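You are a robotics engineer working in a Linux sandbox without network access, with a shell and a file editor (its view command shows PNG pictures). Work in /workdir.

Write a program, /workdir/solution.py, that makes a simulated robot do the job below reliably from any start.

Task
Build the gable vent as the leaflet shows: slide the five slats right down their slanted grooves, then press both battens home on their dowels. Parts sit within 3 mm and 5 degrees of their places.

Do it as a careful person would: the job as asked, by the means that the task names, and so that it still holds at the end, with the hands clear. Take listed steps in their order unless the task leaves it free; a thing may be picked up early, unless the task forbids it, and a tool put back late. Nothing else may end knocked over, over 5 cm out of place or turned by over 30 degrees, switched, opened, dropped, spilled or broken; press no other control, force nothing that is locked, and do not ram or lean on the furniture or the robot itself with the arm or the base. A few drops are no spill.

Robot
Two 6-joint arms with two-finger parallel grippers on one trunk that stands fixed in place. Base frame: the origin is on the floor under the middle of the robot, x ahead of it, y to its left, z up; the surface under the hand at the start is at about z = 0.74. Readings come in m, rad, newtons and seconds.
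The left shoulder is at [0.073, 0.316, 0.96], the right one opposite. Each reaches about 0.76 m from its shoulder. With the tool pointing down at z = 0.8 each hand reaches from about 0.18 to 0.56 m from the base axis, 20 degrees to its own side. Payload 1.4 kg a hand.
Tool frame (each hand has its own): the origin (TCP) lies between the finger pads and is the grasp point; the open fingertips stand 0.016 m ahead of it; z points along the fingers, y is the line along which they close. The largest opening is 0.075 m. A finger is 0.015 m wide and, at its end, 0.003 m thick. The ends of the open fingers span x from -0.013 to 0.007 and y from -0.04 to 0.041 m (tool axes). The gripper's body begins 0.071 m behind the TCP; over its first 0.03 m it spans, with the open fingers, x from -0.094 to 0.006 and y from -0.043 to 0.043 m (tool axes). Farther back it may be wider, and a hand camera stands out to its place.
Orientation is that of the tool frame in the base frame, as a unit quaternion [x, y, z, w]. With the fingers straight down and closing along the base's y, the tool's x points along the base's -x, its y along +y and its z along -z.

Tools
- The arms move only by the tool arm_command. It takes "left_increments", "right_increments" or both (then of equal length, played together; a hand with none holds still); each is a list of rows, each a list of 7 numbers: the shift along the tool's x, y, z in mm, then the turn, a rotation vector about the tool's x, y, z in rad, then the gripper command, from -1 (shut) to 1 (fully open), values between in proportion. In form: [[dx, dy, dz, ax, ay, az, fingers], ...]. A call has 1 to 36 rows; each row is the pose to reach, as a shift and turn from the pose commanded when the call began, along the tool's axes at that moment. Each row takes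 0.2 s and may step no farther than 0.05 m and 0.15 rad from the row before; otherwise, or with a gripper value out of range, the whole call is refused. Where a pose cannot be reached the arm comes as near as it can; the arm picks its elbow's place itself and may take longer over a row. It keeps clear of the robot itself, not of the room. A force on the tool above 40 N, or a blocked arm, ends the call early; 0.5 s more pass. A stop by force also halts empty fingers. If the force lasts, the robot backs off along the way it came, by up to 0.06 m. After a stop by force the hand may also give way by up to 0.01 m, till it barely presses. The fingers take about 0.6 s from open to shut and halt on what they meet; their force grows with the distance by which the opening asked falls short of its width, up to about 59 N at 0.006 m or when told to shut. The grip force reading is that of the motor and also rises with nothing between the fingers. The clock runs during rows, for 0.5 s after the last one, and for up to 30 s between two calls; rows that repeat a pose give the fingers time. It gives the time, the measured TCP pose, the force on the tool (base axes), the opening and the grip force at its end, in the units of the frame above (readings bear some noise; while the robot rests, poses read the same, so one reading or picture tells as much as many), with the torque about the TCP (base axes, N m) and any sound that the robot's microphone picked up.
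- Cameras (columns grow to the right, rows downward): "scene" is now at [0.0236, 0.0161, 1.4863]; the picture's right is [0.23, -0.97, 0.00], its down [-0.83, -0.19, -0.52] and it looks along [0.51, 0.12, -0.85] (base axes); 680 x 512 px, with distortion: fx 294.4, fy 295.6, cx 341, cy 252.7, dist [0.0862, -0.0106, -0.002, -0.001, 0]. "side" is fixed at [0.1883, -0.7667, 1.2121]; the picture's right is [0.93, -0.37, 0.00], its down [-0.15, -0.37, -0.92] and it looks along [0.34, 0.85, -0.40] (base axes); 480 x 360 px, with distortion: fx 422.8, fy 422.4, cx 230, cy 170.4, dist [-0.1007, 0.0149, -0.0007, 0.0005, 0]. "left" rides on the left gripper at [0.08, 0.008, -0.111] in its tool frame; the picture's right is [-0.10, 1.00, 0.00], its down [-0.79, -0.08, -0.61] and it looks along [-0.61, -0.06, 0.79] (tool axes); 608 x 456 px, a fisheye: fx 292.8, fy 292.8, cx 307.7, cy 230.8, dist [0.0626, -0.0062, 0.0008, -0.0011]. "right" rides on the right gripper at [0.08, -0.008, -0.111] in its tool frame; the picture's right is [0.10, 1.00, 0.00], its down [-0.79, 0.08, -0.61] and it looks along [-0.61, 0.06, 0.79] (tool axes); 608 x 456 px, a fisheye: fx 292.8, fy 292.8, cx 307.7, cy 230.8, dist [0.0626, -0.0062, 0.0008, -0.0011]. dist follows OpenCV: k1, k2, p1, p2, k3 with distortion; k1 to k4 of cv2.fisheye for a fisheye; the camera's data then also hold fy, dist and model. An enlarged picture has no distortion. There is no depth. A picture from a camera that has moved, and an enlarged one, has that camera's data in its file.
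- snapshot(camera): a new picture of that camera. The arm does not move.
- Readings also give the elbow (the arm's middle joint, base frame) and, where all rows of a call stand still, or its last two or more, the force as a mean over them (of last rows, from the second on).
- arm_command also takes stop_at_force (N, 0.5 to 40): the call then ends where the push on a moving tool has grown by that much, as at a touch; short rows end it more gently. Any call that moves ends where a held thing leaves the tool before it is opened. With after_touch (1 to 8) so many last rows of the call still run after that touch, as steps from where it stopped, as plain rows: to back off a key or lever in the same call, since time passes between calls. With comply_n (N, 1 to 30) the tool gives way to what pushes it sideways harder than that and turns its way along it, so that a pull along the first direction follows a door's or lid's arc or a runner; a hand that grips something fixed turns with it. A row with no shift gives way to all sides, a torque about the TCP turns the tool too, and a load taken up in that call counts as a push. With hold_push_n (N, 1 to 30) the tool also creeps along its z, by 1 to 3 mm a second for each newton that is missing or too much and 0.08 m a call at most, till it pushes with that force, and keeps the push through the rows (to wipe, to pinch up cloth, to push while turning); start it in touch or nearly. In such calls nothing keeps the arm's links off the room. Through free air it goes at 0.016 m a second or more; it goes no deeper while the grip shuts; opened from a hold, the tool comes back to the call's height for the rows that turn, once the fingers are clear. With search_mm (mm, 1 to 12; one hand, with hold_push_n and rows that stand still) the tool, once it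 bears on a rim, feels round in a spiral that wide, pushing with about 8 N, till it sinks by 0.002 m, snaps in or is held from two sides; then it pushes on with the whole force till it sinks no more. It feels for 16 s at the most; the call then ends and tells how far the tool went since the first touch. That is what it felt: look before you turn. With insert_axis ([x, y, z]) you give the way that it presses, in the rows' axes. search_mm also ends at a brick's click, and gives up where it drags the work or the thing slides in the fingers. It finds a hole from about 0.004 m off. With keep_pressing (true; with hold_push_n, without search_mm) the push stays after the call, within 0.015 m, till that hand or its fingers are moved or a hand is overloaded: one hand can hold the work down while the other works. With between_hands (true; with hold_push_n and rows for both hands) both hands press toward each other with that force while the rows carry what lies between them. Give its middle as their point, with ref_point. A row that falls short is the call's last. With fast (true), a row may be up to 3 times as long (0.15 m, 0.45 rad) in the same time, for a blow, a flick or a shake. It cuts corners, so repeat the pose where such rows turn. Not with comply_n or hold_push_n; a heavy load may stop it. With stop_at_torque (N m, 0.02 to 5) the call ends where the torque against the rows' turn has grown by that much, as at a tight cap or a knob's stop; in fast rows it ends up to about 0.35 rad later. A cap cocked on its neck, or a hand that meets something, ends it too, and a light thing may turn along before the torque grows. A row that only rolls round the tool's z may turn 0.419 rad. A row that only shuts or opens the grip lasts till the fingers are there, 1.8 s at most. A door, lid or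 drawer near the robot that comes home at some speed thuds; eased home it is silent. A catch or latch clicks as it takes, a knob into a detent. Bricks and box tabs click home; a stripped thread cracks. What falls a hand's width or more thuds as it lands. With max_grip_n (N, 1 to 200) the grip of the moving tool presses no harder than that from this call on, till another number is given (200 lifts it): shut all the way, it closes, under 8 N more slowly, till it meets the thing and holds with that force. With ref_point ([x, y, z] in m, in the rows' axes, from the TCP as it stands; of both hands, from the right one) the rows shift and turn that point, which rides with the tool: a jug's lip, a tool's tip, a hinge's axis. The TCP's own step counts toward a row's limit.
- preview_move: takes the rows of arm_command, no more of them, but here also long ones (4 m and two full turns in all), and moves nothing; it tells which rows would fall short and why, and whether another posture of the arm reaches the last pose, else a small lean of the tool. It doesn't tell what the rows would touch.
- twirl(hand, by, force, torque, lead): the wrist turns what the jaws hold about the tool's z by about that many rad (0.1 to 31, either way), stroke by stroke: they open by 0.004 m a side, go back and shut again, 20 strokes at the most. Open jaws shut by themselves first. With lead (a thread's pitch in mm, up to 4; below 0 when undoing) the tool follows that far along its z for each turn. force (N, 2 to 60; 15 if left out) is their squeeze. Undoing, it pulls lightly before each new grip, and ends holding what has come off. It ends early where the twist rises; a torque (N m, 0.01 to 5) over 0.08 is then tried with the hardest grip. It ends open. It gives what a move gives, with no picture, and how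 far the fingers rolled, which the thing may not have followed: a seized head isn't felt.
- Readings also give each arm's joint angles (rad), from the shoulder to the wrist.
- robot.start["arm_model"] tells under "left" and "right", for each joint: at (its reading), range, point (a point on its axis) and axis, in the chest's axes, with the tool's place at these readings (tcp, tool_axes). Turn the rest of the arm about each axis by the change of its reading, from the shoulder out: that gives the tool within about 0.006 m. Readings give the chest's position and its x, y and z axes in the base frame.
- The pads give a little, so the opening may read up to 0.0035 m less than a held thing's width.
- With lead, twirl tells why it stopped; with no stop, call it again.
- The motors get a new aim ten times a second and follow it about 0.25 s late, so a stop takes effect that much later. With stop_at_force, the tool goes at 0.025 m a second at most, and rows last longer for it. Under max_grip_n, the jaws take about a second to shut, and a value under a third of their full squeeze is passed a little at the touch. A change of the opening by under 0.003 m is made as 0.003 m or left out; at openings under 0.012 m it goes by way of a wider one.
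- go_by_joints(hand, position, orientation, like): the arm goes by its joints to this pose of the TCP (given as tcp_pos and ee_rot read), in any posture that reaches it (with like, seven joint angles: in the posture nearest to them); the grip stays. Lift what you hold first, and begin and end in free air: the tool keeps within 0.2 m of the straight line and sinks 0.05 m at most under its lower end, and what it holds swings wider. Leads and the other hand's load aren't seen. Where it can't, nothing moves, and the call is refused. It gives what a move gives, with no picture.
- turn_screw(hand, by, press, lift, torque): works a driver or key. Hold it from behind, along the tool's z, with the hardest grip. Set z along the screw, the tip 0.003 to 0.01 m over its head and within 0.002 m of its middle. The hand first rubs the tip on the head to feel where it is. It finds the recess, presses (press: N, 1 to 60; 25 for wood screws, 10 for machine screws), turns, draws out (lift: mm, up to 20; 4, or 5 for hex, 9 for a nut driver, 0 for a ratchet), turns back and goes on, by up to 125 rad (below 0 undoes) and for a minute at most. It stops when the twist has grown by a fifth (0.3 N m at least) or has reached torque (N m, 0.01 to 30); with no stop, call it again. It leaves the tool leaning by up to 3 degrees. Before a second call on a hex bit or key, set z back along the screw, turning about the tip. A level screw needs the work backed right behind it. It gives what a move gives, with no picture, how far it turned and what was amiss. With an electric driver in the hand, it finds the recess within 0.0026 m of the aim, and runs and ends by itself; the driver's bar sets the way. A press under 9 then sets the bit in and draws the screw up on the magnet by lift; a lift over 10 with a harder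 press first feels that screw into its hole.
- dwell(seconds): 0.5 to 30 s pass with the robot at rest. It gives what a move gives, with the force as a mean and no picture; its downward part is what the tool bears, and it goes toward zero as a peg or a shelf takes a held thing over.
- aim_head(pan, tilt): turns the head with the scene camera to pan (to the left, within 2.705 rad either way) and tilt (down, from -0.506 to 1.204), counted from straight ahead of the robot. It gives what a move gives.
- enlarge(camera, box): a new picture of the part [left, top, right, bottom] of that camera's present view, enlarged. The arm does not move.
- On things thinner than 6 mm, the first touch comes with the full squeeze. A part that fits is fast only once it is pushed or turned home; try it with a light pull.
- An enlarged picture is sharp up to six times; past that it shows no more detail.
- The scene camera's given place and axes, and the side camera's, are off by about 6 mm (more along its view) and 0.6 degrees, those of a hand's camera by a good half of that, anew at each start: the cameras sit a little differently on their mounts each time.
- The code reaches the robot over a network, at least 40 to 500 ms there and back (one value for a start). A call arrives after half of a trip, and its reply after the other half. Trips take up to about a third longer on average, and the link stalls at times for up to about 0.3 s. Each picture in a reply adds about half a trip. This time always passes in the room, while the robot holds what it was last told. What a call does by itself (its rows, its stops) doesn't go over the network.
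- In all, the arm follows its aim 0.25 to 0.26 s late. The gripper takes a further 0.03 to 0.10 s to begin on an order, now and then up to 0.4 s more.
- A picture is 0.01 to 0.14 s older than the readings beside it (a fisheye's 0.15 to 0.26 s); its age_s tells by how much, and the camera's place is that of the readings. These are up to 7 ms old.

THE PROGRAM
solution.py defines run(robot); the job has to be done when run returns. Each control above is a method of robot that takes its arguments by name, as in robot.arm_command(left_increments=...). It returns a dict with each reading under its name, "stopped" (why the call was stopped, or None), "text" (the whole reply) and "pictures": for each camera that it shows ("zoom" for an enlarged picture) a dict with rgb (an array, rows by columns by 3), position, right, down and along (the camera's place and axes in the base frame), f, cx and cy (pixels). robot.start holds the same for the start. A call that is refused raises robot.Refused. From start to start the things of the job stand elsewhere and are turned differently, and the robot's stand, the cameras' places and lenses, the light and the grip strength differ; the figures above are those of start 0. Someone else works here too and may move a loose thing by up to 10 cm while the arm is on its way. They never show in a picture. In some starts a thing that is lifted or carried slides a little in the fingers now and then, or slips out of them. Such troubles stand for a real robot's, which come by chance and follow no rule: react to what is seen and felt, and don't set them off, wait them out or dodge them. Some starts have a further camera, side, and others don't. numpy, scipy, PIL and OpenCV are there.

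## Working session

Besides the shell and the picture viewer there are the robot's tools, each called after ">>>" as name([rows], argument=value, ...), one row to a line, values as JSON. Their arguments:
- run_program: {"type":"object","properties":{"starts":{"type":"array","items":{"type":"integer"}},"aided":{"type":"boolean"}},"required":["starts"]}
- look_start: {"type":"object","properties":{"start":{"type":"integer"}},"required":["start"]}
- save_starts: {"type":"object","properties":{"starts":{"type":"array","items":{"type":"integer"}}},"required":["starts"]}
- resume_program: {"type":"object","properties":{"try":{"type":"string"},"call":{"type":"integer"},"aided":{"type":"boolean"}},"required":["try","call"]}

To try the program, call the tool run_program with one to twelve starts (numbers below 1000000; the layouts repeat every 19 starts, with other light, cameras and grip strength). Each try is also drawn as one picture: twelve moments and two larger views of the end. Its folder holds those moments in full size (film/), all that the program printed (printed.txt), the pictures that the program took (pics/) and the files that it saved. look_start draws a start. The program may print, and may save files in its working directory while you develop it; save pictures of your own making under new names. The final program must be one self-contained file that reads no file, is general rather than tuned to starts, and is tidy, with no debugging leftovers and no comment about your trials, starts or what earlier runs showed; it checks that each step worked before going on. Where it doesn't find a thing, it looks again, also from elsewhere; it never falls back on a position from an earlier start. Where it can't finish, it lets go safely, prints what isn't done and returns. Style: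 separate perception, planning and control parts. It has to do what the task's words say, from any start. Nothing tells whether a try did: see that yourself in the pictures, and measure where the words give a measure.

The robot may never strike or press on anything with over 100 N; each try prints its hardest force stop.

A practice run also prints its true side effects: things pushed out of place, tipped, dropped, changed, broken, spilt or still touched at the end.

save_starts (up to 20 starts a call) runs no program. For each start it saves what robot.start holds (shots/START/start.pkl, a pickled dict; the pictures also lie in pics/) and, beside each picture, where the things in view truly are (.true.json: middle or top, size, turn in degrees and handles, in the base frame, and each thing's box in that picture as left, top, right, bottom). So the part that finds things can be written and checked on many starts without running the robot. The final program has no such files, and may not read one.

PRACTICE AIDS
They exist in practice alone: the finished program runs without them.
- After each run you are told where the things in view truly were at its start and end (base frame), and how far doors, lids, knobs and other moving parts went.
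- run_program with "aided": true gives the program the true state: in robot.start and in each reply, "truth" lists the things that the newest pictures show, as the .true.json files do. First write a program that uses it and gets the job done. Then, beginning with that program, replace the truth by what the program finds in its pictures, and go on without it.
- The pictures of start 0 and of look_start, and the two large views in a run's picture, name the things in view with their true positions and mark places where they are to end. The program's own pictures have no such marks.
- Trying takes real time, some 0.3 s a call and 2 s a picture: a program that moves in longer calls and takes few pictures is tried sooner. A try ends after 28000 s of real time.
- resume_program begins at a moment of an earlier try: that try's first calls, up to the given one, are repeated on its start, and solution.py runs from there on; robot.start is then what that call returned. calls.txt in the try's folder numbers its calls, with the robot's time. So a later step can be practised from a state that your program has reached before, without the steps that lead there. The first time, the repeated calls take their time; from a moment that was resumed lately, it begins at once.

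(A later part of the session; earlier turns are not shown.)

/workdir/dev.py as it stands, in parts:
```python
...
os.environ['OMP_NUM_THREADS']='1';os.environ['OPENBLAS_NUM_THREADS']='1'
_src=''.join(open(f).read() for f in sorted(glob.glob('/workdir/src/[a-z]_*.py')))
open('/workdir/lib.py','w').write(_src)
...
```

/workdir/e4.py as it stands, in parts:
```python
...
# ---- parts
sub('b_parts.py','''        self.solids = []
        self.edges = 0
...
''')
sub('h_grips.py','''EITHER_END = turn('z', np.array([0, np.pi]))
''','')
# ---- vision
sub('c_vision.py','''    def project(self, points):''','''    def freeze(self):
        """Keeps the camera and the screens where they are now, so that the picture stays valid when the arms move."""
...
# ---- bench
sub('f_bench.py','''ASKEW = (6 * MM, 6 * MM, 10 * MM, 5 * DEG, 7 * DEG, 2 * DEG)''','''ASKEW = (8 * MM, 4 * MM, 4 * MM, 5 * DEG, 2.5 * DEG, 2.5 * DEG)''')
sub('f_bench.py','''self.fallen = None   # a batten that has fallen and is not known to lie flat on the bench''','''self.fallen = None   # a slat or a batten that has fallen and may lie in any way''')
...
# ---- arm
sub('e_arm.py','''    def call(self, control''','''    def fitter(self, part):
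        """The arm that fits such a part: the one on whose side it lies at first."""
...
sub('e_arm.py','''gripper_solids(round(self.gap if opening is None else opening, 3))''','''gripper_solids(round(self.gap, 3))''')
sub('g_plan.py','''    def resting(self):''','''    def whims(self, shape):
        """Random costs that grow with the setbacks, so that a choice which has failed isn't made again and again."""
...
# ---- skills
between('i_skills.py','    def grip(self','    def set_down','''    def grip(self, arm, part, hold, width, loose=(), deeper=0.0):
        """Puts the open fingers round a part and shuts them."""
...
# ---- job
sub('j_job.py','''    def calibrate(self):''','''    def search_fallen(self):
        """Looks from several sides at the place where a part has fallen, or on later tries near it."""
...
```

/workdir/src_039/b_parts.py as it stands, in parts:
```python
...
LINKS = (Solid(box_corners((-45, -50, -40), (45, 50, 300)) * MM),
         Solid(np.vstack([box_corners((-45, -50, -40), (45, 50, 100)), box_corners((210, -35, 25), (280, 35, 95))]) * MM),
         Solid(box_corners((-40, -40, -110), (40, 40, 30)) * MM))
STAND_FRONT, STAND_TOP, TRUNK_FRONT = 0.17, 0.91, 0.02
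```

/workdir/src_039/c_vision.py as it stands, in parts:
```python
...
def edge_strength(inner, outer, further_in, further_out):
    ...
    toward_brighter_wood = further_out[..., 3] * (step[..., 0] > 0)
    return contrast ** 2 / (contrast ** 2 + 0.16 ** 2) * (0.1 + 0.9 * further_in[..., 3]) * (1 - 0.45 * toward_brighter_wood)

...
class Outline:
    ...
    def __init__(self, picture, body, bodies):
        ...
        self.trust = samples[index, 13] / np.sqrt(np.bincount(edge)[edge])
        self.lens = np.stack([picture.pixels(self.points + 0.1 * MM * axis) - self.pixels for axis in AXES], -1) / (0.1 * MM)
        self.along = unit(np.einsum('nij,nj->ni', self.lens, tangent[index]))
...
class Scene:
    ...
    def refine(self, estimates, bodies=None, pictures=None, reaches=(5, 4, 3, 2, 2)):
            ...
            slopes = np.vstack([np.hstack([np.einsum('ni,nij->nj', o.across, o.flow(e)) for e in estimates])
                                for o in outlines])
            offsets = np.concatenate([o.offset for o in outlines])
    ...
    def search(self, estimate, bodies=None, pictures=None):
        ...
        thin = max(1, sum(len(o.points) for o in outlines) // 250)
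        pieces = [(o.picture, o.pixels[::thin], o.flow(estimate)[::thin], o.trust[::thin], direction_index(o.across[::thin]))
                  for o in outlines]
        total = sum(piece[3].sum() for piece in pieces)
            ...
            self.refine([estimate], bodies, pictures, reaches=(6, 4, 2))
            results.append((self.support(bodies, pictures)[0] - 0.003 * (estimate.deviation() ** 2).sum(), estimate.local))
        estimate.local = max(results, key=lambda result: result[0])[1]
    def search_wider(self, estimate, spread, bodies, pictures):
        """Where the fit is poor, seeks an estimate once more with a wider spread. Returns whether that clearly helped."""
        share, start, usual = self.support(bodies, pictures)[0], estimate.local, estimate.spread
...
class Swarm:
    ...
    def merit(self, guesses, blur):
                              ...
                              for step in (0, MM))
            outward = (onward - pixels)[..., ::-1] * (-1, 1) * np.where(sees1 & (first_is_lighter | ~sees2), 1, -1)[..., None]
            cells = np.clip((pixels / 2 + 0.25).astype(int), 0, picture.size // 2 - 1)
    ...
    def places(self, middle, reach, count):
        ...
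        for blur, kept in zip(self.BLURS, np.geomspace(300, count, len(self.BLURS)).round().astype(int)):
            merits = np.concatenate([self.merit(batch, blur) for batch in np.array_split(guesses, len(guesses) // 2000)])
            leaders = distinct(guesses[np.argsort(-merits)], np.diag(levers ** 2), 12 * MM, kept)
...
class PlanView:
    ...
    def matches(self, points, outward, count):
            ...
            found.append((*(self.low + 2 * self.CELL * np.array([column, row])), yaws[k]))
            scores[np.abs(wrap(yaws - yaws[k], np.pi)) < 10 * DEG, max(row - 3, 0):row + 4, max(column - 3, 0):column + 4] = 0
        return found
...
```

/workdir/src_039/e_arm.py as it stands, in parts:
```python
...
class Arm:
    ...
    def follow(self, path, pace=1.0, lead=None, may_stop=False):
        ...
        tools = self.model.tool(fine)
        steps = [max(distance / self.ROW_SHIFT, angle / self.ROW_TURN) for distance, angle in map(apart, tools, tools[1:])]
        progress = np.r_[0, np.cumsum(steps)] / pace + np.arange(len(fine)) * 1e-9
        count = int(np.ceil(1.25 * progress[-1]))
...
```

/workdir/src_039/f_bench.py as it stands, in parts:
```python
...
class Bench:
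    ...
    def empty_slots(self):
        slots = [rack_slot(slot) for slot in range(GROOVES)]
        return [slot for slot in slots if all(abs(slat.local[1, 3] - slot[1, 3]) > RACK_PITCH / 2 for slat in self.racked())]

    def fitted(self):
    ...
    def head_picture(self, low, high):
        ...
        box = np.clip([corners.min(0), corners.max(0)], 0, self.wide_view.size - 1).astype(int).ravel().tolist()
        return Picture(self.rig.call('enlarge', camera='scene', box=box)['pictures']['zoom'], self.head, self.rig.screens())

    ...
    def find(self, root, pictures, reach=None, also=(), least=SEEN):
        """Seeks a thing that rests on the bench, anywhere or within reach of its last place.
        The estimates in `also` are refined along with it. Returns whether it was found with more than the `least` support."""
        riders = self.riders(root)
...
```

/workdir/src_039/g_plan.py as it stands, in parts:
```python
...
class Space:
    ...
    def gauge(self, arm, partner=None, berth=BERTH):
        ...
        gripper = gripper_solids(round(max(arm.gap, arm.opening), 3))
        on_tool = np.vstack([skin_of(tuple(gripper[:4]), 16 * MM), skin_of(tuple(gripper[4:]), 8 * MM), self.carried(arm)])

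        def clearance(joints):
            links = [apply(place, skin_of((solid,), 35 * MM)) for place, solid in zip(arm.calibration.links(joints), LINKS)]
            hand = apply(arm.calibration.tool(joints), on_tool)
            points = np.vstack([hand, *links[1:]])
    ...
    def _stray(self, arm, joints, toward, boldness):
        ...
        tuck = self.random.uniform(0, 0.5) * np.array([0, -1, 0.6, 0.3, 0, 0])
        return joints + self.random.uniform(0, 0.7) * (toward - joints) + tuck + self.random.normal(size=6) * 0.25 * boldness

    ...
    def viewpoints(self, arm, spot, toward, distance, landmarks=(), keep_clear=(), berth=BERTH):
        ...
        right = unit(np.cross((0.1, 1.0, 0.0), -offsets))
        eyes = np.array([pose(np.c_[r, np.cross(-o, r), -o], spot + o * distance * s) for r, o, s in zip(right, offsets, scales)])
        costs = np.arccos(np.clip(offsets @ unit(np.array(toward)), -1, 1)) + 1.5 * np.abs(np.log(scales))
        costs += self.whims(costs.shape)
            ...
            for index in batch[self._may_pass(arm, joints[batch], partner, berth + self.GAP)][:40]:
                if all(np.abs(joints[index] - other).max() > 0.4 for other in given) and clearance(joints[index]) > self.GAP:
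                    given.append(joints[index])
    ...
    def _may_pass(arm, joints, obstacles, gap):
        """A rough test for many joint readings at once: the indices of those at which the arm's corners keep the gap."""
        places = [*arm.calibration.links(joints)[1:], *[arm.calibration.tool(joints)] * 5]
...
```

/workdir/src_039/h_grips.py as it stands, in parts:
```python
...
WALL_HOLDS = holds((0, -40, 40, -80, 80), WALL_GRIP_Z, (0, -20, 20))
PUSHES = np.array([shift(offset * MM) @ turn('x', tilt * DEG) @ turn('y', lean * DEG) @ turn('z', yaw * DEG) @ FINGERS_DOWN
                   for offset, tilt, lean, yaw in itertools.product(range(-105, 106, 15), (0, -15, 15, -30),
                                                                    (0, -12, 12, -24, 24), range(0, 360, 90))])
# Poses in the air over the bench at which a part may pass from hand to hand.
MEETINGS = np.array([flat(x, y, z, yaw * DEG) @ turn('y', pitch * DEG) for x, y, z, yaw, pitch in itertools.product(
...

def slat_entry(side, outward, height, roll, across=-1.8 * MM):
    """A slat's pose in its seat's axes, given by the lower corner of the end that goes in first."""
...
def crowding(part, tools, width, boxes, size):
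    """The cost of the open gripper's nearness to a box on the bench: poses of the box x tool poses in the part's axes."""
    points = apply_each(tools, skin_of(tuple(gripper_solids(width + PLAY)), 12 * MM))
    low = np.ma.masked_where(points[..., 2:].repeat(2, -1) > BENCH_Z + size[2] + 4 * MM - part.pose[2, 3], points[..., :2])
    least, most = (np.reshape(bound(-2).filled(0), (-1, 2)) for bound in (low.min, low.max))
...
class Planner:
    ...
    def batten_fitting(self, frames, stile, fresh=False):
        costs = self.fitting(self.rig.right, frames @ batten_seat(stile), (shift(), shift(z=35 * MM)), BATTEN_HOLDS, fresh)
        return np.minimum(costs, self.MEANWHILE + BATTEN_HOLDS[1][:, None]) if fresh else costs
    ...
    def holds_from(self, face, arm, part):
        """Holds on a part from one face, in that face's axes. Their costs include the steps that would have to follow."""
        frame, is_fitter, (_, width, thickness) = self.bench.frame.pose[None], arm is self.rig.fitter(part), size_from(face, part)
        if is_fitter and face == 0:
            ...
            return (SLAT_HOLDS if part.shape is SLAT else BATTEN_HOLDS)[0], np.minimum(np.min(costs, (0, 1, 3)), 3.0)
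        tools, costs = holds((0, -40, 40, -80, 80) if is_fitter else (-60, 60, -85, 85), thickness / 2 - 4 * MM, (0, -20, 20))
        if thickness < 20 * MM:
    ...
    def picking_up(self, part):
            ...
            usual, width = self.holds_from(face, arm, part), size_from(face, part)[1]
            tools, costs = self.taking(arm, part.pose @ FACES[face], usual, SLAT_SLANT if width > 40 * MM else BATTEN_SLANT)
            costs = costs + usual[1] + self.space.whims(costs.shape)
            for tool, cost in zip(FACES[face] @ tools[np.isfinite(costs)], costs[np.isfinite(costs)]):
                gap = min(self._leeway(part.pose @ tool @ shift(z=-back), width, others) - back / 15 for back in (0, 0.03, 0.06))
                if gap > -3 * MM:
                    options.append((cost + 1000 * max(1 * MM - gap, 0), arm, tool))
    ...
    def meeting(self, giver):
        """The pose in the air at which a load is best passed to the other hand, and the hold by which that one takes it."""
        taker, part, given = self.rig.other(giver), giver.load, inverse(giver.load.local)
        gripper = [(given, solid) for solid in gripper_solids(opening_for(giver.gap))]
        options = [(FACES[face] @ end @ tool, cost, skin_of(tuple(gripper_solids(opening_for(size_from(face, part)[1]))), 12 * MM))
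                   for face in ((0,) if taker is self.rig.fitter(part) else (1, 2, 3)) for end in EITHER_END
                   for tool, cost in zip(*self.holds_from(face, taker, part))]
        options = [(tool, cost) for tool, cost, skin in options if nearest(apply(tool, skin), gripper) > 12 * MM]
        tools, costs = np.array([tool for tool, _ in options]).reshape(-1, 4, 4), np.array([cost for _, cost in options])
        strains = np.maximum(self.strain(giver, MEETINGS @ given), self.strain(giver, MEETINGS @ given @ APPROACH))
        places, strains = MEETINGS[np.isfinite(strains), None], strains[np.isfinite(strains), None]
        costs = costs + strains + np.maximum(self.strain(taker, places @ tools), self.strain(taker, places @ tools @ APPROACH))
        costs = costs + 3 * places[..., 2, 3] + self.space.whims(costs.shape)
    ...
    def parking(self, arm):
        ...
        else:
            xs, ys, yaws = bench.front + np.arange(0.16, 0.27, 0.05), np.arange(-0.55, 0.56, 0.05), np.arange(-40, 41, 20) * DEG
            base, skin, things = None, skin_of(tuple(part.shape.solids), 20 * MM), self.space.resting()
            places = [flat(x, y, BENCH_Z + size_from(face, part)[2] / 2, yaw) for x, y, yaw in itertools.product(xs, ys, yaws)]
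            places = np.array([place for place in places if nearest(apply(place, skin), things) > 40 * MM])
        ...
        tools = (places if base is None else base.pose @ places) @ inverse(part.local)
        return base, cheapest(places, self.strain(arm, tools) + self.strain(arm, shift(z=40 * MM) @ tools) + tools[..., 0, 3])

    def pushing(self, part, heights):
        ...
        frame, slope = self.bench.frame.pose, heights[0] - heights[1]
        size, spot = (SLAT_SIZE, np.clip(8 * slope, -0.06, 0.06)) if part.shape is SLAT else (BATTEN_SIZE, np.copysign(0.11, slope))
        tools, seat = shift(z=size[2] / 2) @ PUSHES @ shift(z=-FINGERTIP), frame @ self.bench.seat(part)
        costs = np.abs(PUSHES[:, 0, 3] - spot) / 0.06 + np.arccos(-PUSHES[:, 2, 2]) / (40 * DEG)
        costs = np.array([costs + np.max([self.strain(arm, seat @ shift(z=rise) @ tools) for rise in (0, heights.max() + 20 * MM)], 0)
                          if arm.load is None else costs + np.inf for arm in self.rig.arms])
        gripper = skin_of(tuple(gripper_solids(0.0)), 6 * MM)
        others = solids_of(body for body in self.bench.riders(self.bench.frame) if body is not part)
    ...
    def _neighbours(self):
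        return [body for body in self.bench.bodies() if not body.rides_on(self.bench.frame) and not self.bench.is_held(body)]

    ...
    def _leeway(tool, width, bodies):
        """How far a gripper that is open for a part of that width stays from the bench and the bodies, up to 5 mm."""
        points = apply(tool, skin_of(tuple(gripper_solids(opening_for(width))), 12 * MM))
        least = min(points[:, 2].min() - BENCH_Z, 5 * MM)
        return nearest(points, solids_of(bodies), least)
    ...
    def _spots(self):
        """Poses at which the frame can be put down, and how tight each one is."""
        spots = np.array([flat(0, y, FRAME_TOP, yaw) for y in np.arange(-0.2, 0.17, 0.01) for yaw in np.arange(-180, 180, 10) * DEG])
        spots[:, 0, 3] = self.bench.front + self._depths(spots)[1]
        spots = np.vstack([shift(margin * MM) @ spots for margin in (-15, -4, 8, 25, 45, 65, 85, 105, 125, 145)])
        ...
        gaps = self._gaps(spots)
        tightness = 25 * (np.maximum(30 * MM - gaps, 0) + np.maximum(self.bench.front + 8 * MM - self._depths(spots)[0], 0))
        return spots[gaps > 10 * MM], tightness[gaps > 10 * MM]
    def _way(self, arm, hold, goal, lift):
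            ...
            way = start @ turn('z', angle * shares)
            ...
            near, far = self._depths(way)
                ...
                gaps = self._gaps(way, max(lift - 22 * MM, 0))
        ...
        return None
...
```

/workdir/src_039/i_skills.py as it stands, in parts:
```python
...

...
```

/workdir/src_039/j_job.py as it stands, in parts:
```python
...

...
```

```bash
cd /workdir; cat > wrap1.py <<'E'
import re
def rep(f,start,new):
    """replace the one line that starts (after indent) with `start` by the lines `new` (relative indent)"""
    p='/workdir/src/'+f;L=open(p).read().split('\n')
    hits=[i for i,l in enumerate(L) if l.strip().startswith(start)];assert len(hits)==1,(f,start,hits)
    i=hits[0];ind=re.match(' *',L[i])[0];L[i:i+1]=[ind+l if l else l for l in new.split('\n')]
    open(p,'w').write('\n'.join(L))
def drop(f,start):
    p='/workdir/src/'+f;L=open(p).read().split('\n')
    hits=[i for i,l in enumerate(L) if l.strip().startswith(start)];assert len(hits)==1,(f,start,hits)
    del L[hits[0]];open(p,'w').write('\n'.join(L))
f='b_parts.py'
rep(f,'Solid(np.vstack([box_corners((-45, -50, -40)','''Solid(np.vstack([box_corners((-45, -50, -40), (45, 50, 100)),
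                 box_corners((210, -35, 25), (280, 35, 95))]) * MM),''')
f='c_vision.py'
rep(f,'return contrast ** 2 / (contrast','''strength = contrast ** 2 / (contrast ** 2 + 0.16 ** 2)
return strength * (0.1 + 0.9 * further_in[..., 3]) * (1 - 0.45 * toward_brighter_wood)''')
rep(f,'self.lens = np.stack([picture.pixels','''moved = [picture.pixels(self.points + 0.1 * MM * axis) - self.pixels for axis in AXES]
self.lens = np.stack(moved, -1) / (0.1 * MM)''')
drop(f,'for o in outlines]') if False else None
s=open('/workdir/src/'+f).read()
a='''o.trust[::thin], direction_index(o.across[::thin]))
                  for o in outlines]''';assert s.count(a)==1
open('/workdir/src/'+f,'w').write(s.replace(a,'''o.trust[::thin],
                   direction_index(o.across[::thin])) for o in outlines]'''))
rep(f,'results.append((self.support(bodies, pictures)[0] - 0.003','''share = self.support(bodies, pictures)[0]
results.append((share - 0.003 * (estimate.deviation() ** 2).sum(), estimate.local))''')
rep(f,'"""Where the fit is poor','''"""Where the fit is poor, seeks an estimate once more with a wider spread. Returns whether that helped."""''')
rep(f,'outward = (onward - pixels)','''side = np.where(sees1 & (first_is_lighter | ~sees2), 1, -1)
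outward = (onward - pixels)[..., ::-1] * (-1, 1) * side[..., None]''')
rep(f,'merits = np.concatenate([self.merit','''batches = np.array_split(guesses, len(guesses) // 2000)
merits = np.concatenate([self.merit(batch, blur) for batch in batches])''')
rep(f,'scores[np.abs(wrap(yaws','''alike = np.abs(wrap(yaws - yaws[k], np.pi)) < 10 * DEG
scores[alike, max(row - 3, 0):row + 4, max(column - 3, 0):column + 4] = 0''')
f='e_arm.py'
rep(f,'steps = [max(distance / self.ROW_SHIFT','''steps = [max(distance / self.ROW_SHIFT, angle / self.ROW_TURN)
         for distance, angle in map(apart, tools, tools[1:])]''')
f='f_bench.py'
rep(f,'return [slot for slot in slots if all(','''return [slot for slot in slots
        if all(abs(slat.local[1, 3] - slot[1, 3]) > RACK_PITCH / 2 for slat in self.racked())]''')
rep(f,"return Picture(self.rig.call('enlarge'","""data = self.rig.call('enlarge', camera='scene', box=box)['pictures']['zoom']
return Picture(data, self.head, self.rig.screens())""")
rep(f,'The estimates in `also` are refined','''The estimates in `also` are refined along with it. Returns whether it got more than the `least` support."""''')
f='g_plan.py'
rep(f,'on_tool = np.vstack([skin_of','''on_tool = np.vstack([skin_of(tuple(gripper[:4]), 16 * MM), skin_of(tuple(gripper[4:]), 8 * MM),
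                     self.carried(arm)])''')
rep(f,'links = [apply(place, skin_of((solid,)','''links = [apply(place, skin_of((solid,), 35 * MM))
         for place, solid in zip(arm.calibration.links(joints), LINKS)]''')
rep(f,'return joints + self.random.uniform(0, 0.7)','''onward = self.random.uniform(0, 0.7) * (toward - joints)
return joints + onward + tuck + self.random.normal(size=6) * 0.25 * boldness''')
rep(f,'eyes = np.array([pose(np.c_[r','''eyes = np.array([pose(np.c_[r, np.cross(-o, r), -o], spot + o * distance * s)
                 for r, o, s in zip(right, offsets, scales)])''')
rep(f,'if all(np.abs(joints[index] - other)','''is_new = all(np.abs(joints[index] - other).max() > 0.4 for other in given)
if is_new and clearance(joints[index]) > self.GAP:''')
rep(f,'"""A rough test for many','''"""A rough test for many joint readings: the indices of those at which the arm's corners keep the gap."""''')
f='h_grips.py'
s=open('/workdir/src/'+f).read()
i=s.index('PUSHES = np.array');j=s.index('# Poses in the air')
s=s[:i]+'''# Poses of a tool that pushes on the top of a part, from the middle of that.
PUSHES = np.array([
    shift(offset * MM) @ turn('x', tilt * DEG) @ turn('y', lean * DEG) @ turn('z', yaw * DEG) @ FINGERS_DOWN
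    for offset, tilt, lean, yaw in itertools.product(
        range(-105, 106, 15), (0, -15, 15, -30), (0, -12, 12, -24, 24), range(0, 360, 90))])
'''+s[j:]
def r2(a,b):
    global s
    assert s.count(a)==1,a
    s=s.replace(a,b)
r2('''        options = [(FACES[face] @ end @ tool, cost, skin_of(tuple(gripper_solids(opening_for(size_from(face, part)[1]))), 12 * MM))
''','''        options = [(FACES[face] @ end @ tool, cost, open_gripper(size_from(face, part)[1]))
''')
r2('''        points = apply(tool, skin_of(tuple(gripper_solids(opening_for(width))), 12 * MM))
''','''        points = apply(tool, open_gripper(width))
''')
r2('''def slat_entry(side''','''def open_gripper(width):
    """Surface points of the gripper as it stands open for a part of that width, in the tool's axes."""
    return skin_of(tuple(gripper_solids(opening_for(width))), 12 * MM)


def slat_entry(side''')
r2('''        costs = np.array([costs + np.max([self.strain(arm, seat @ shift(z=rise) @ tools) for rise in (0, heights.max() + 20 * MM)], 0)
                          if arm.load is None else costs + np.inf for arm in self.rig.arms])
''','''        stages = [seat @ shift(z=rise) @ tools for rise in (0, heights.max() + 20 * MM)]
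        costs = np.array([costs + np.max([self.strain(arm, stage) for stage in stages], 0)
                          if arm.load is None else costs + np.inf for arm in self.rig.arms])
''')
r2('''        costs = costs + np.array([self.strain(arm, here @ hold) / 2 if self._leeway(here @ hold, WALL, in_the_way) > 4 * MM else np.inf
                                  for arm, hold, _ in choices])[:, None]
''','''        taking = [self.strain(arm, here @ hold) / 2 if self._leeway(here @ hold, WALL, in_the_way) > 4 * MM else np.inf
                  for arm, hold, _ in choices]
        costs = costs + np.array(taking)[:, None]
''')
r2('''            if near.min() > min(near_limit, near[0], near[-1]) - 10 * MM and far.max() < far_limit and arm.room_at(way @ hold).min() > 0.1:
                gaps = self._gaps(way, max(lift - 22 * MM, 0))
                if (gaps.min() >= min(15 * MM, gaps[0] - 2 * MM, gaps[-1] - 2 * MM)
                        and all(self._leeway(place @ hold, WALL, self._neighbours()) > 4 * MM for place in (*way[2::2], goal))):
''','''            is_on_bench = near.min() > min(near_limit, near[0], near[-1]) - 10 * MM and far.max() < far_limit
            if is_on_bench and arm.room_at(way @ hold).min() > 0.1:
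                gaps = self._gaps(way, max(lift - 22 * MM, 0))
                leeways = (self._leeway(place @ hold, WALL, self._neighbours()) for place in (*way[2::2], goal))
                if gaps.min() >= min(15 * MM, gaps[0] - 2 * MM, gaps[-1] - 2 * MM) and all(g > 4 * MM for g in leeways):
''')
open('/workdir/src/'+f,'w').write(s)
rep(f,'"""The cost of the open gripper','''"""The cost of the open gripper's nearness to a box on the bench: box poses x tool poses in the part's axes."""''')
rep(f,'low = np.ma.masked_where','''is_above = points[..., 2:] > BENCH_Z + size[2] + 4 * MM - part.pose[2, 3]
low = np.ma.masked_where(is_above.repeat(2, -1), points[..., :2])''')
rep(f,'costs = self.fitting(self.rig.right','''stages = shift(), shift(z=35 * MM)
costs = self.fitting(self.rig.right, frames @ batten_seat(stile), stages, BATTEN_HOLDS, fresh)''')
rep(f,'"""Holds on a part from one face','''"""Holds on a part from one face, in that face's axes. Their costs include the steps that have to follow."""''')
rep(f,'frame, is_fitter, (_, width, thickness)','''frame, is_fitter = self.bench.frame.pose[None], arm is self.rig.fitter(part)
_, width, thickness = size_from(face, part)''')
rep(f,'tools, costs = holds((0, -40, 40, -80, 80) if','''offsets = (0, -40, 40, -80, 80) if is_fitter else (-60, 60, -85, 85)
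tools, costs = holds(offsets, thickness / 2 - 4 * MM, (0, -20, 20))''')
rep(f,'tools, costs = self.taking(arm, part.pose @ FACES[face]','''slant = SLAT_SLANT if width > 40 * MM else BATTEN_SLANT
tools, costs = self.taking(arm, part.pose @ FACES[face], usual, slant)''')
rep(f,'gap = min(self._leeway(part.pose @ tool','''gap = min(self._leeway(part.pose @ tool @ shift(z=-back), width, others) - back / 15
          for back in (0, 0.03, 0.06))''')
rep(f,'"""The pose in the air at which','''"""The pose in the air at which a load is best passed to the other hand, and that one's hold on it."""''')
rep(f,'tools, costs = np.array([tool for tool, _ in options])','''tools = np.array([tool for tool, _ in options]).reshape(-1, 4, 4)
costs = np.array([cost for _, cost in options])''')
rep(f,'costs = costs + strains + np.maximum(self.strain(taker','''taking = np.maximum(self.strain(taker, places @ tools), self.strain(taker, places @ tools @ APPROACH))
costs = costs + strains + taking''')
rep(f,'xs, ys, yaws = bench.front + np.arange(0.16','''xs, ys = bench.front + np.arange(0.16, 0.27, 0.05), np.arange(-0.55, 0.56, 0.05)
z, yaws = BENCH_Z + size_from(face, part)[2] / 2, np.arange(-40, 41, 20) * DEG''')
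rep(f,'places = [flat(x, y, BENCH_Z + size_from','''places = [flat(x, y, z, yaw) for x, y, yaw in itertools.product(xs, ys, yaws)]''')
rep(f,'return base, cheapest(places, self.strain','''strains = self.strain(arm, tools) + self.strain(arm, shift(z=40 * MM) @ tools)
return base, cheapest(places, strains + tools[..., 0, 3])''')
rep(f,'size, spot = (SLAT_SIZE, np.clip','''size = part.shape.size
spot = np.clip(8 * slope, -0.06, 0.06) if part.shape is SLAT else np.copysign(0.11, slope)''')
rep(f,'return [body for body in self.bench.bodies() if not body.rides_on(self.bench.frame)','''bench = self.bench
return [body for body in bench.bodies() if not body.rides_on(bench.frame) and not bench.is_held(body)]''')
rep(f,'spots = np.array([flat(0, y, FRAME_TOP','''spots = np.array([flat(0, y, FRAME_TOP, yaw)
                  for y in np.arange(-0.2, 0.17, 0.01) for yaw in np.arange(-180, 180, 10) * DEG])''')
rep(f,'tightness = 25 * (np.maximum(30','''overhang = np.maximum(self.bench.front + 8 * MM - self._depths(spots)[0], 0)
tightness = 25 * (np.maximum(30 * MM - gaps, 0) + overhang)''')
rep(f,'way[:, :2, 3] += np.outer(shares','''detour = np.outer(np.abs(np.sin(np.pi * shares)) ** 0.7, (-inward, sideways))
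way[:, :2, 3] += np.outer(shares, (goal - start)[:2, 3]) + detour''')
rep(f,'grips = [(wall @ end @ tool','''grips = [(wall @ end @ tool, self.MOVE + cost)
         for wall in walls for end in EITHER_END for tool, cost in zip(*WALL_HOLDS)]''')
rep(f,'to_go = np.where(turns < 25 * DEG','''is_same_place = (turns < 20 * DEG) & (distances < 40 * MM)
to_go = np.where(turns < 25 * DEG, serving, to_go) + 3 * (elsewhere & is_same_place)''')
f='i_skills.py'
rep(f,'arm.glide(self.space.above(arm, arm.pose @ shift(z=-min','''back = arm.pose @ shift(z=-min(depth, 40 * MM))
arm.glide(self.space.above(arm, back, max(depth - 30 * MM, 0)), lead=arm.free_lead)''')
rep(f,'if not any(self.look_from(observer','''wishes = dict(landmarks=self.sights(spots), keep_clear=keep_clear)
if not any(self.look_from(observer, spots.mean(0), toward, berth=berth, **wishes)''')
rep(f,'pattern = ((0, 1), (0, -1)','''pattern = [(0, 1), (0, -1), (0, 0)]
if high.all():
    pattern += [(0.6, 0), (0.6, 1), (-0.6, 1), (-0.6, -1), (0.6, -1), (0, 0)]''')
f='j_job.py'
rep(f,'for arm, toward in ((left, (-0.3','''nearer = left if spot[1] > 0 else right
for arm, toward in ((left, (-0.3, 0.8, 1)), (right, (-0.3, -0.8, 1)), (nearer, (0.2, 0, 1))):''')
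rep(f,'for arm, things in ((self.rig.left','''for arm, nearby in ((self.rig.left, bench.rack), (self.rig.right, bench.battens[0])):''')
rep(f,'for thing in things:','for thing in (bench.frame, nearby):')
rep(f,'self.skills.look_from(arm, thing.pose','''spot = thing.pose[:3, 3]
self.skills.look_from(arm, spot, unit(arm.model.base - spot) * 0.7 + AXES[2], 0.33)''')
rep(f,'self.skills.insert_slat(groove','''costs = self.planner.slat_fitting(self.bench.frame.pose[None], groove)[0, 0]
self.skills.insert_slat(groove, cheapest(EITHER_END, costs))''')
rep(f,'self.skills.place_batten(stile','''costs = self.planner.batten_fitting(self.bench.frame.pose[None], stile)[0, 0]
self.skills.place_batten(stile, cheapest(EITHER_END, costs))''')
rep(f,"print('Not done: {} of the slats","""slats, battens = self.left_to_do()
print(f'Not done: {slats} of the slats and {battens} of the battens are not home ({self.trouble}).')""")
E
python3 wrap1.py; ./build.sh final; awk 'length>120{print FILENAME":"FNR": "length": "$0}' solution.py; grep -n "self.size\b" src/b_parts.py; sed -n '/^class Shape/,/^FINGERS/p' src/b_parts.py | grep -n -E "size|SLAT =|BATTEN ="; python3 -c "
from dev import *
print(SLAT.size,SLAT_SIZE,BATTEN.size,BATTEN_SIZE)"
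```

```text
used once: ['run']
unused in matches {'score'}
undefined: set()
lines 2531 longest 120 over 130: 0 over 120: 0
95:        self.solids, self.size = [], None
111:        self.size, half = size, size / 2
6:        self.solids, self.size = [], None
21:    def add_box(self, size, bevel):
22:        self.size, half = size, size / 2
111:SLAT = Shape().add_box(SLAT_SIZE, 1.2 * MM)
112:BATTEN = batten_shape()
[0.23 0.01 0.07] [0.23 0.01 0.07] [0.3  0.03 0.02] [0.3  0.03 0.02]
```

```bash
cd /workdir; cat t22.py | head -30; (timeout 500 python3 t22.py 0 19 | tail -22) | cut -c1-150; grep -n -i -E "trial|start [0-9]|earlier|debug|TODO|practice|truth" solution.py | head; grep -n -E "open\(|print\(|pickle|import " solution.py | grep -v "arm.open\|giver.open"
```

```text
from t12 import *
def synth(seed):
    r=np.random.default_rng(seed);rig,B,S,P=setup(0)
    while True:
        B.front=r.choice([.276,.276,r.uniform(.228,.34)])
        yaw=(r.choice([-90,-90,-90,0,90,180])+r.uniform(-22,22))*DEG
        B.frame.local=flat(B.front+r.uniform(.178,.25),r.uniform(-.13,.115),FRAME_TOP,yaw);F=B.frame.pose
        B.rack.local=flat(r.uniform(.46,.545),F[1,3]+r.uniform(.28,.38),RACK_SLAT_Z,(-90+r.uniform(-30,30))*DEG)
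        for b,(lo,hi) in zip(B.battens,((.17,.27),(.26,.43))):
            b.local=flat(r.uniform(.45,.585),F[1,3]-r.uniform(lo,hi),BENCH_Z+.008,r.normal()*14*DEG)
        bg=nearest(apply(B.battens[0].pose,skin_of(tuple(BATTEN.solids),.01)),[(B.battens[1].pose,BATTEN.solids[0])])
        if outline_gaps(F[None],footprint(B.slats[0]))[0]>.03 and min(outline_gaps(F[None],footprint(b))[0] for b in [B.rack]+B.slats)>.04 and min(outline_gaps(F[None],footprint(b))[0] for b in B.battens)>.015 and bg>.025 and P._depths(F[None])[0][0]>B.front: return rig,B,S,P
def play(rig,B,S,P):
    out='front %.3f %s'%(B.front,f(B.frame.pose));worst=0;n=0
    def mv(gr,st,arms=None):
        nonlocal out,n;P.goals=P.goals if arms else []
        for i in range(5):
            m=P.frame_move(arms or rig.arms,gr,st)
            if m is None: break
            n+=1;out+=' ->%s%s'%(m[0].side[0],f(m[2][-1]));B.frame.local=flat(*m[2][-1][:2,3],FRAME_TOP,yaw_of(m[2][-1]))
    mv([4,3,2,1,0],[-1,1])
    F=B.frame.pose[None]
    c=[P.slat_fitting(F,4).min(),P.slat_fitting(F,0).min()]
    pull=P.rack_pull(4);c+=[P.slat_holds(B.rack.pose@shift(y=-pull)@B.slats[4].local,4)[1].min()];out+=' slat %.2f %.2f pull %.0f %.2f'%(c[0],c[1],pull*1000,c[2])
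    for k,b in enumerate(B.slats): b.base=B.frame;b.local=slat_seat(k)
    st=[-1,1]
    while st:
        mv([],st)
        b,k=P.next_batten(st);c+=[min(x[2][0] for x in P.batten_costs(B.frame.pose[None],st) if x[0] is b and x[1]==k)]
        if c[-1]>6:
9 front 0.276 (467,62,804|-112) slat 0.00 0.83 pull 90 0.00 bat 1 2.50 ->l(456,80,804|-80) ->l(471,80,804|-110) HOLD ->l(459,-130,804|-110) bat -1 0.0
2:import functools
3:import itertools
5:import cv2
6:import numpy as np
7:from scipy.spatial import ConvexHull
8:from scipy.spatial.transform import Rotation
1049:    def open(self, opening):
1669:def footprint(body, over=0.0):
1822:        outline = apply(inverse(rack), np.vstack([footprint(body) for body in (self.bench.rack, *slats)]))
1929:        return outline_gaps(frames, [point for body in self._neighbours() for point in footprint(body, over)])
2525:            print(f'Not done: {slats} of the slats and {battens} of the battens are not home ({self.trouble}).')
2527:            print(f'Not done: clearing the hands ({self.trouble}).')
```

```bash
cd /workdir; cp solution.py final_040.py; ./build.sh inj1.py
```

```text
(no output)
```

>>> run_program(starts=[90,91,92], aided=true)

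```text
start 90: the program ran to its end; ended at 1852 s after 854 calls; force stops 0; side effects: none; picture: runs/040_start90/film.png
truly, at the start (base frame, m): vent frame middle [0.512, 0.085, 0.779], turned -88.0 degrees; cedar slat middle [0.36, 0.353, 0.787], turned -75.0 degrees; cedar slat middle [0.414, 0.367, 0.787], turned -75.0 degrees; cedar slat middle [0.467, 0.382, 0.787], turned -75.0 degrees; cedar slat middle [0.52, 0.396, 0.787], turned -75.0 degrees; cedar slat middle [0.573, 0.411, 0.787], turned -75.0 degrees; cedar batten middle [0.553, -0.124, 0.748], turned 85.0 degrees; cedar batten middle [0.49, -0.307, 0.748], turned 101.0 degrees; slat rack middle [0.467, 0.382, 0.757], turned -75.0 degrees
truly, at the end (base frame, m): vent frame middle [0.543, -0.442, 0.789], turned -124.0 degrees; cedar slat middle [0.473, -0.395, 0.787], turned -124.0 degrees; cedar slat middle [0.512, -0.42, 0.785], turned -124.0 degrees; cedar slat middle [0.55, -0.446, 0.783], turned -124.0 degrees; cedar slat middle [0.588, -0.472, 0.782], turned -124.0 degrees; cedar slat middle [0.626, -0.498, 0.78], turned -124.0 degrees; cedar batten middle [0.476, -0.543, 0.818], turned 56.0 degrees; cedar batten middle [0.491, -0.308, 0.748], turned 101.0 degrees; slat rack middle [0.464, 0.381, 0.757], turned -75.0 degrees
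Not done: 0 of the slats and 1 of the battens are not home (a step is out of reach).

start 91: the program ran to its end; ended at 1350 s after 627 calls; force stops 0; side effects: none; picture: runs/040_start91/film.png
truly, at the start (base frame, m): vent frame middle [0.557, -0.111, 0.779], turned 77.0 degrees; cedar slat middle [0.397, 0.252, 0.787], turned -104.0 degrees; cedar slat middle [0.45, 0.238, 0.787], turned -104.0 degrees; cedar slat middle [0.503, 0.224, 0.787], turned -104.0 degrees; cedar slat middle [0.557, 0.211, 0.787], turned -104.0 degrees; cedar slat middle [0.61, 0.197, 0.787], turned -104.0 degrees; cedar batten middle [0.553, -0.333, 0.748], turned -89.0 degrees; cedar batten middle [0.578, -0.54, 0.748], turned -41.0 degrees; slat rack middle [0.503, 0.224, 0.757], turned -104.0 degrees
truly, at the end (base frame, m): vent frame middle [0.439, -0.138, 0.779], turned -179.0 degrees; cedar slat middle [0.438, -0.054, 0.774], turned 1.0 degrees; cedar slat middle [0.438, -0.1, 0.774], turned 1.0 degrees; cedar slat middle [0.439, -0.146, 0.774], turned 1.0 degrees; cedar slat middle [0.441, -0.192, 0.774], turned 1.0 degrees; cedar slat middle [0.441, -0.238, 0.774], turned -179.0 degrees; cedar batten middle [0.319, -0.141, 0.812], turned -179.0 degrees; cedar batten middle [0.559, -0.136, 0.812], turned 1.0 degrees; slat rack middle [0.5, 0.225, 0.757], turned -105.0 degrees

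start 92: the program ran to its end; ended at 1440 s after 778 calls; force stops 0; side effects: none; picture: runs/040_start92/film.png
truly, at the start (base frame, m): vent frame middle [0.497, 0.042, 0.779], turned 14.0 degrees; cedar slat middle [0.402, 0.376, 0.787], turned -85.0 degrees; cedar slat middle [0.457, 0.382, 0.787], turned -85.0 degrees; cedar slat middle [0.512, 0.387, 0.787], turned -85.0 degrees; cedar slat middle [0.567, 0.392, 0.787], turned -85.0 degrees; cedar slat middle [0.621, 0.397, 0.787], turned -85.0 degrees; cedar batten middle [0.514, -0.185, 0.748], turned -89.0 degrees; cedar batten middle [0.51, -0.325, 0.748], turned 92.0 degrees; slat rack middle [0.512, 0.387, 0.757], turned -85.0 degrees
truly, at the end (base frame, m): vent frame middle [0.468, -0.169, 0.787], turned -113.0 degrees; cedar slat middle [0.392, -0.136, 0.778], turned -113.0 degrees; cedar slat middle [0.434, -0.154, 0.78], turned -113.0 degrees; cedar slat middle [0.477, -0.172, 0.783], turned -113.0 degrees; cedar slat middle [0.519, -0.19, 0.785], turned -113.0 degrees; cedar slat middle [0.561, -0.208, 0.788], turned 67.0 degrees; cedar batten middle [0.411, -0.311, 0.808], turned -96.0 degrees; cedar batten middle [0.498, -0.356, 0.748], turned 89.0 degrees; slat rack middle [0.497, 0.452, 0.757], turned -87.0 degrees
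Not done: 0 of the slats and 2 of the battens are not home (not all parts are to be found).
```

```bash
cd /workdir; for d in runs/040*; do echo "== $d printed $(wc -c < $d/printed.txt) snaps $(grep -c 'heard: snap' $d/out.txt)"; grep -E "INJECTED|SETBACK|slid|Traceback|meeting|pick up|upside" $d/out.txt | grep -v "SETBACK injected" | cut -c1-70 | head -24 | tr '\n' ';'; echo; done; ./build.sh inj5.py
```

```text
== runs/040_start90 printed 85 snaps 1
#49 INJECTED DROP 0;#104 INJECTED STUCK;#142 INJECTED DROP 0;#225 INJECTED DROP 0;#252 pick up left [   0.    0.   31. -180.    0.    0.];#290 INJECTED PARK;#297 SETBACK the part does not go down where it is to stand;#375 INJECTED STUCK;#414 INJECTED DROP 0;#488 upside down;#488 pick up left [-85.   -0.   -4.   31.3   0.  177.3];#500 meeting left 3.61 (480,-100,1000|0.0) [-84.    0.    2.2  31.5   ;#504 SETBACK the left hand has lost its load;#529 pick up right [   0.    0.   13.    0.  156.    0.];#539 SETBACK the right hand has lost its load;#562 pick up right [   0.    0.   13.    0.  156.    0.];#574 SETBACK the right hand has lost its load;#596 pick up right [   0.    0.   13.    0.  156.    0.];#605 INJECTED PARK;#611 SETBACK something is in the way of the right hand;#654 slid;#660 slid;#666 slid;#717 SETBACK a step is out of reach;
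== runs/040_start91 printed 0 snaps 2
#67 INJECTED DROP 0;#93 pick up left [  30.    0.   31.    0.  160.    0.];#130 INJECTED STUCK;#167 INJECTED DROP 0;#260 INJECTED DROP 0;#294 INJECTED PARK;#388 INJECTED STUCK;#423 INJECTED DROP 0;#435 slid;#435 SETBACK a thing has slid a long way;#486 upside down;#486 pick up left [-85.  -0.  -4.   0.   0. 180.];#498 meeting left 3.08 (480,-100,940|180.0) [-85.1  -0.   -0.4   0.8  ;#520 INJECTED PARK;
== runs/040_start92 printed 92 snaps 0
#68 INJECTED DROP 0;#148 INJECTED STUCK;#186 INJECTED DROP 0;#269 INJECTED DROP 0;#326 INJECTED PARK;#333 SETBACK the part does not go down where it is to stand;#370 INJECTED STUCK;#450 INJECTED DROP 0;#522 upside down;#522 pick up right [-40.   -0.   -4.   31.3   0.  177.3];#532 meeting right 4.91 (420,100,940|30.0) [-38.9  -0.   -0.4  30.9   ;#541 SETBACK a thing is not where it was;#546 SETBACK the right arm did not get where it should;#566 SETBACK the right arm was stopped: stopped in row 2 (right hand):;#585 SETBACK the right hand has lost its load;#612 SETBACK not all parts are to be found;#640 SETBACK not all parts are to be found;#668 SETBACK not all parts are to be found;#694 SETBACK not all parts are to be found;#720 SETBACK not all parts are to be found;#748 SETBACK not all parts are to be found;#774 SETBACK not all parts are to be found;
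```

```bash
cd /workdir; f(){ echo "== $1"; grep -v preview runs/040_start$1/out.txt | awk -v a=$2 -v b=$3 '{c=substr($1,2)+0; if(c>=a && c<=b)print}' | grep -v -E "look|survey|align|truth (slat|vent)" | grep -v "glide" | cut -c1-150; }; f 90 414 530; f 92 450 547
```

```text
== 90
#414 INJECTED DROP 0
#414    truth cedar batten [0.553, -0.125, 0.748] 85 0
#414    truth cedar batten [0.49, -0.307, 0.748] 101 0
#414 SETBACK injected
#423 find batten1@(554,-122,748|-5.0) 0.913 [0.91 0.55 0.63 0.55 0.49]
#423 take batten [   0.    0.   13.    0.  156.    0.]
#455 entered [-0.6  0.   5.9 -0.6  0.7  6.1]
#455    truth cedar batten [0.529, -0.032, 0.818] 92 1
#455    truth cedar batten [0.49, -0.307, 0.748] 101 0
#460 heights [ 5.8  5.8] 0.855 70.7
#460    truth cedar batten [0.529, -0.032, 0.818] 92 1
#460    truth cedar batten [0.49, -0.307, 0.748] 101 0
#479 press [ -0.  -0. -20.] [-0.2 -1.2 18.2] 0
#481 press [ -0.  -0. -28.] [  2.2   0.8  25.6] 0
#483 press [ -0.  -0. -35.] [  1.7   1.   29.4] 0
#488 heights [ 4.2  0.5] 0.776 80.7
#488    truth cedar batten [0.529, -0.032, 0.814] 92 1
#488    truth cedar batten [0.49, -0.307, 0.748] 101 0
#488 upside down
#488 pick up left [-85.   -0.   -4.   31.3   0.  177.3]
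#500 meeting left 3.61 (480,-100,1000|0.0) [-84.    0.    2.2  31.5   0.  177.2] [   0.    0.   13.    0.  156.    0.]
#504   ! arm_command stopped in row 15 (left hand): the held thing left the tool; the commanded pose is now the measured one heard: thud
#504 SETBACK the left hand has lost its load
#512 find frame@(501,-39,804|-64.7) 0.874 [0.87 0.44 0.65 0.65 0.36]
#512 find batten1@(506,-93,748|5.2) 0.547 [0.33 0.55 0.3 0.27 0.24]
#529 places batten1@(506,-93,748|5.2) [ 0.  0.  0.] [0.8 0.32 0.77]
#529 places batten1@(551,-147,815|25.3) [-0.8 -0.8 -0. ] [0.65 0.77 0.77 0.77 0.77 0.77 0.77]
#529    truth cedar batten [0.549, -0.15, 0.815] 115 1
#529    truth cedar batten [0.49, -0.307, 0.748] 101 0
#529 pick up right [   0.    0.   13.    0.  156.    0.]
== 92
#450 INJECTED DROP 0
#450    truth cedar batten [0.512, -0.187, 0.748] -89 0
#450    truth cedar batten [0.51, -0.325, 0.748] 92 0
#450 SETBACK injected
#457 find batten1@(507,-191,748|0.8) 0.943 [0.94 0.63 0.59 0.55 0.52]
#457 take batten [   0.    0.   13.    0.  156.    0.]
#490 entered [-0.4 -0.1  8.  -0.4  0.6  8.5]
#490    truth cedar batten [0.545, -0.068, 0.82] -71 0
#490    truth cedar batten [0.51, -0.325, 0.748] 92 0
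#495 heights [ 7.5  7.4] 0.9 57.8
#495    truth cedar batten [0.545, -0.068, 0.82] -71 1
#495    truth cedar batten [0.51, -0.325, 0.748] 92 0
#513   ! arm_command stopped in row 27 (right hand): the arm was blocked (hand on something outside); the commanded pose is now the measured one
#513 press [ -0.  -0. -20.] [ 0.8 -0.5  0. ] 0
#515   ! arm_command stopped in row 30 (right hand): the arm was blocked (hand on something outside); the commanded pose is now the measured one
#515 press [ -0.  -0. -28.] [-3.4 -1.8 -0.5] 0
#517   ! arm_command stopped in row 30 (right hand): the arm was blocked (hand on something outside); the commanded pose is now the measured one
#517 press [ -0.  -0. -35.] [-2.8 -0.7 -0.1] 0
#522 shifted
#522 heights [ 0.6  4.9] 0.924 82.8
#522    truth cedar batten [0.545, -0.068, 0.814] -71 1
#522    truth cedar batten [0.51, -0.325, 0.748] 92 0
#522 upside down
#522 pick up right [-40.   -0.   -4.   31.3   0.  177.3]
#532 meeting right 4.91 (420,100,940|30.0) [-38.9  -0.   -0.4  30.9   0.  177.3] [ 60.  -12.    0.    0.  127.3 127.3]
#541 shifted
#541 SETBACK a thing is not where it was
#546 SETBACK the right arm did not get where it should
```

```bash
cd /workdir; f(){ echo "== $1"; grep -v preview runs/040_start$1/out.txt | awk -v a=$2 -v b=$3 '{c=substr($1,2)+0; if(c>=a && c<=b)print}' | grep -v -E "survey|align|truth" | cut -c1-150; }; f 90 290 297; f 91 294 304; f 92 326 333; f 90 605 611; grep -h -B4 "upside down" runs/03[4-7]*/out.txt runs/040_start91/out.txt| grep heights; sed -n '/^def rack_shape/,/^$/p;/^RACK =/p' src/b_parts.py;  python3 mos.py v/a.png 2 0.6 $(ls runs/040_start90/look29[1-6].jpg runs/040_start92/look3{2[7-9],3[0-2]}.jpg 2>/dev/null)
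```

```text
== 90
#290     glide l 8 [-0.9  0.3  2.5 -0.2 -0.   0. ] [ 0.1  0.6 -1.3] room 0.48
#290 frame move 1.6 1.6 None
#290 INJECTED PARK
#293 look l[-0.4 -0.4 -0.2 -0.1  0.  -0.1] slat1:0.93(9) frame:0.91(66) rack:0.95(25)
#294     glide l 5 [ 0.7 -2.9 -2.4 -0.1 -0.1  0. ] [-0.4 -0.3  0.7] room 0.69
#295     glide l 1 [ 0.  -1.4  1.8  0.6  0.2  0.2] [-1.5  0.1 -0.9] room 0.69
#296     glide l 1 [ 0.3  0.8 -0.7 -0.2 -0.2 -0.2] [ 1.  -0.3 -1.2] room 0.69
#297     glide l 3 [ -0.6   1.6 -24.4  -0.5  -0.1  -0.1] [-2.  -0.5 17.4] room 0.69
#297 SETBACK the part does not go down where it is to stand
== 91
#294     glide l 8 [ 0.4  1.8  2.5 -0.3  0.  -0.1] [ 0.6 -0.1 -1.4] room 0.46
#294 INJECTED PARK
#298 look l[ 0.1 -0.8 -0.   0.5  0.   0.1] slat1:0.99(10) rack:0.93(30)
#299     glide l 5 [-0.3  1.5 -1.9 -0.3  0.3 -0.2] [ 0.9 -1.   0.4] room 0.66
#300     glide l 1 [ 0.3 -0.1  1.3 -0.1 -0.2  0.1] [ 0.8  1.   0.1] room 0.68
#301     glide l 1 [ 0.6 -0.6 -1.2  0.4 -0.1  0.1] [-0.4 -0.4 -0.8] room 0.68
#302     glide l 1 [ 0.6 -0.3 -0.1 -0.   0.1  0.1] [-0.8 -0.5 -0.2] room 0.67
#303     glide l 3 [ 0.   1.5 -3.2 -0.2  0.3 -0. ] [ 1.  -0.3  4.7] room 0.74
== 92
#326     glide l 8 [-0.6  2.2  0.7 -0.1 -0.1  0.2] [ 0.4  0.3 -0.9] room 0.46
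#326 frame move 1.75 1.75 None
#326 INJECTED PARK
#330 look l[-0.3  0.1 -0.5  0.6 -0.1  0. ] slat1:0.87(10) rack:0.94(29)
#331     glide l 5 [ 0.3  0.3 -1.6 -0.1  0.  -0.4] [-0.4  0.   0.2] room 0.70
#332     glide l 1 [-0.6  0.3  0.3 -0.1 -0.2  0.3] [-0.3  1.2 -0.7] room 0.70
#333     glide l 3 [ -0.6  -2.  -28.2   1.3   0.5   0.3] [-2.7 -0.4 20. ] room 0.75
#333 SETBACK the part does not go down where it is to stand
== 90
#605     glide r 6 [21.2 -8.9 21.7  2.8  4.  -0.6] [-0.1 -0.1 -7.9] room 0.75
#605 INJECTED PARK
#609 shifted
#609 look r?[ 0.  0.  0.  0.  0.  0.] batten1:0.87(13)
#610     glide r 5 [-20.1  14.1 -32.8  -3.4  -2.3   0.7] [-4.3  2.4 10.4] room 1.05
#611     glide r 3 [-28.   11.7 -22.   -2.7  -4.7  -0.4] [-7.9  5.8 20.5] room 1.09
#611 SETBACK something is in the way of the right hand
#111 heights [ 0.2 -0. ] 0.893 69
#126 heights [ 0.3 -0.4] 0.887 63.7
#113 heights [ 0.7 -0.2] 0.906 69.1
#118 heights [ 0.3  0.4] 0.865 59.6
#479 heights [-0.2 -2.4] 0.815 58.5
#486 heights [ 0.2 -0.9] 0.867 65.8
def rack_shape():
    """The pale rack only hides things; it is found by the slats that stand in it."""
    shape, foot = Shape(), BENCH_Z - RACK_SLAT_Z
    for s in (-1, 1):
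        shape.solids.append(Solid(box_corners((s * 64 * MM, -135 * MM, foot), (s * 85 * MM, 135 * MM, foot + 34 * MM))))
    return shape

RACK = rack_shape()
```

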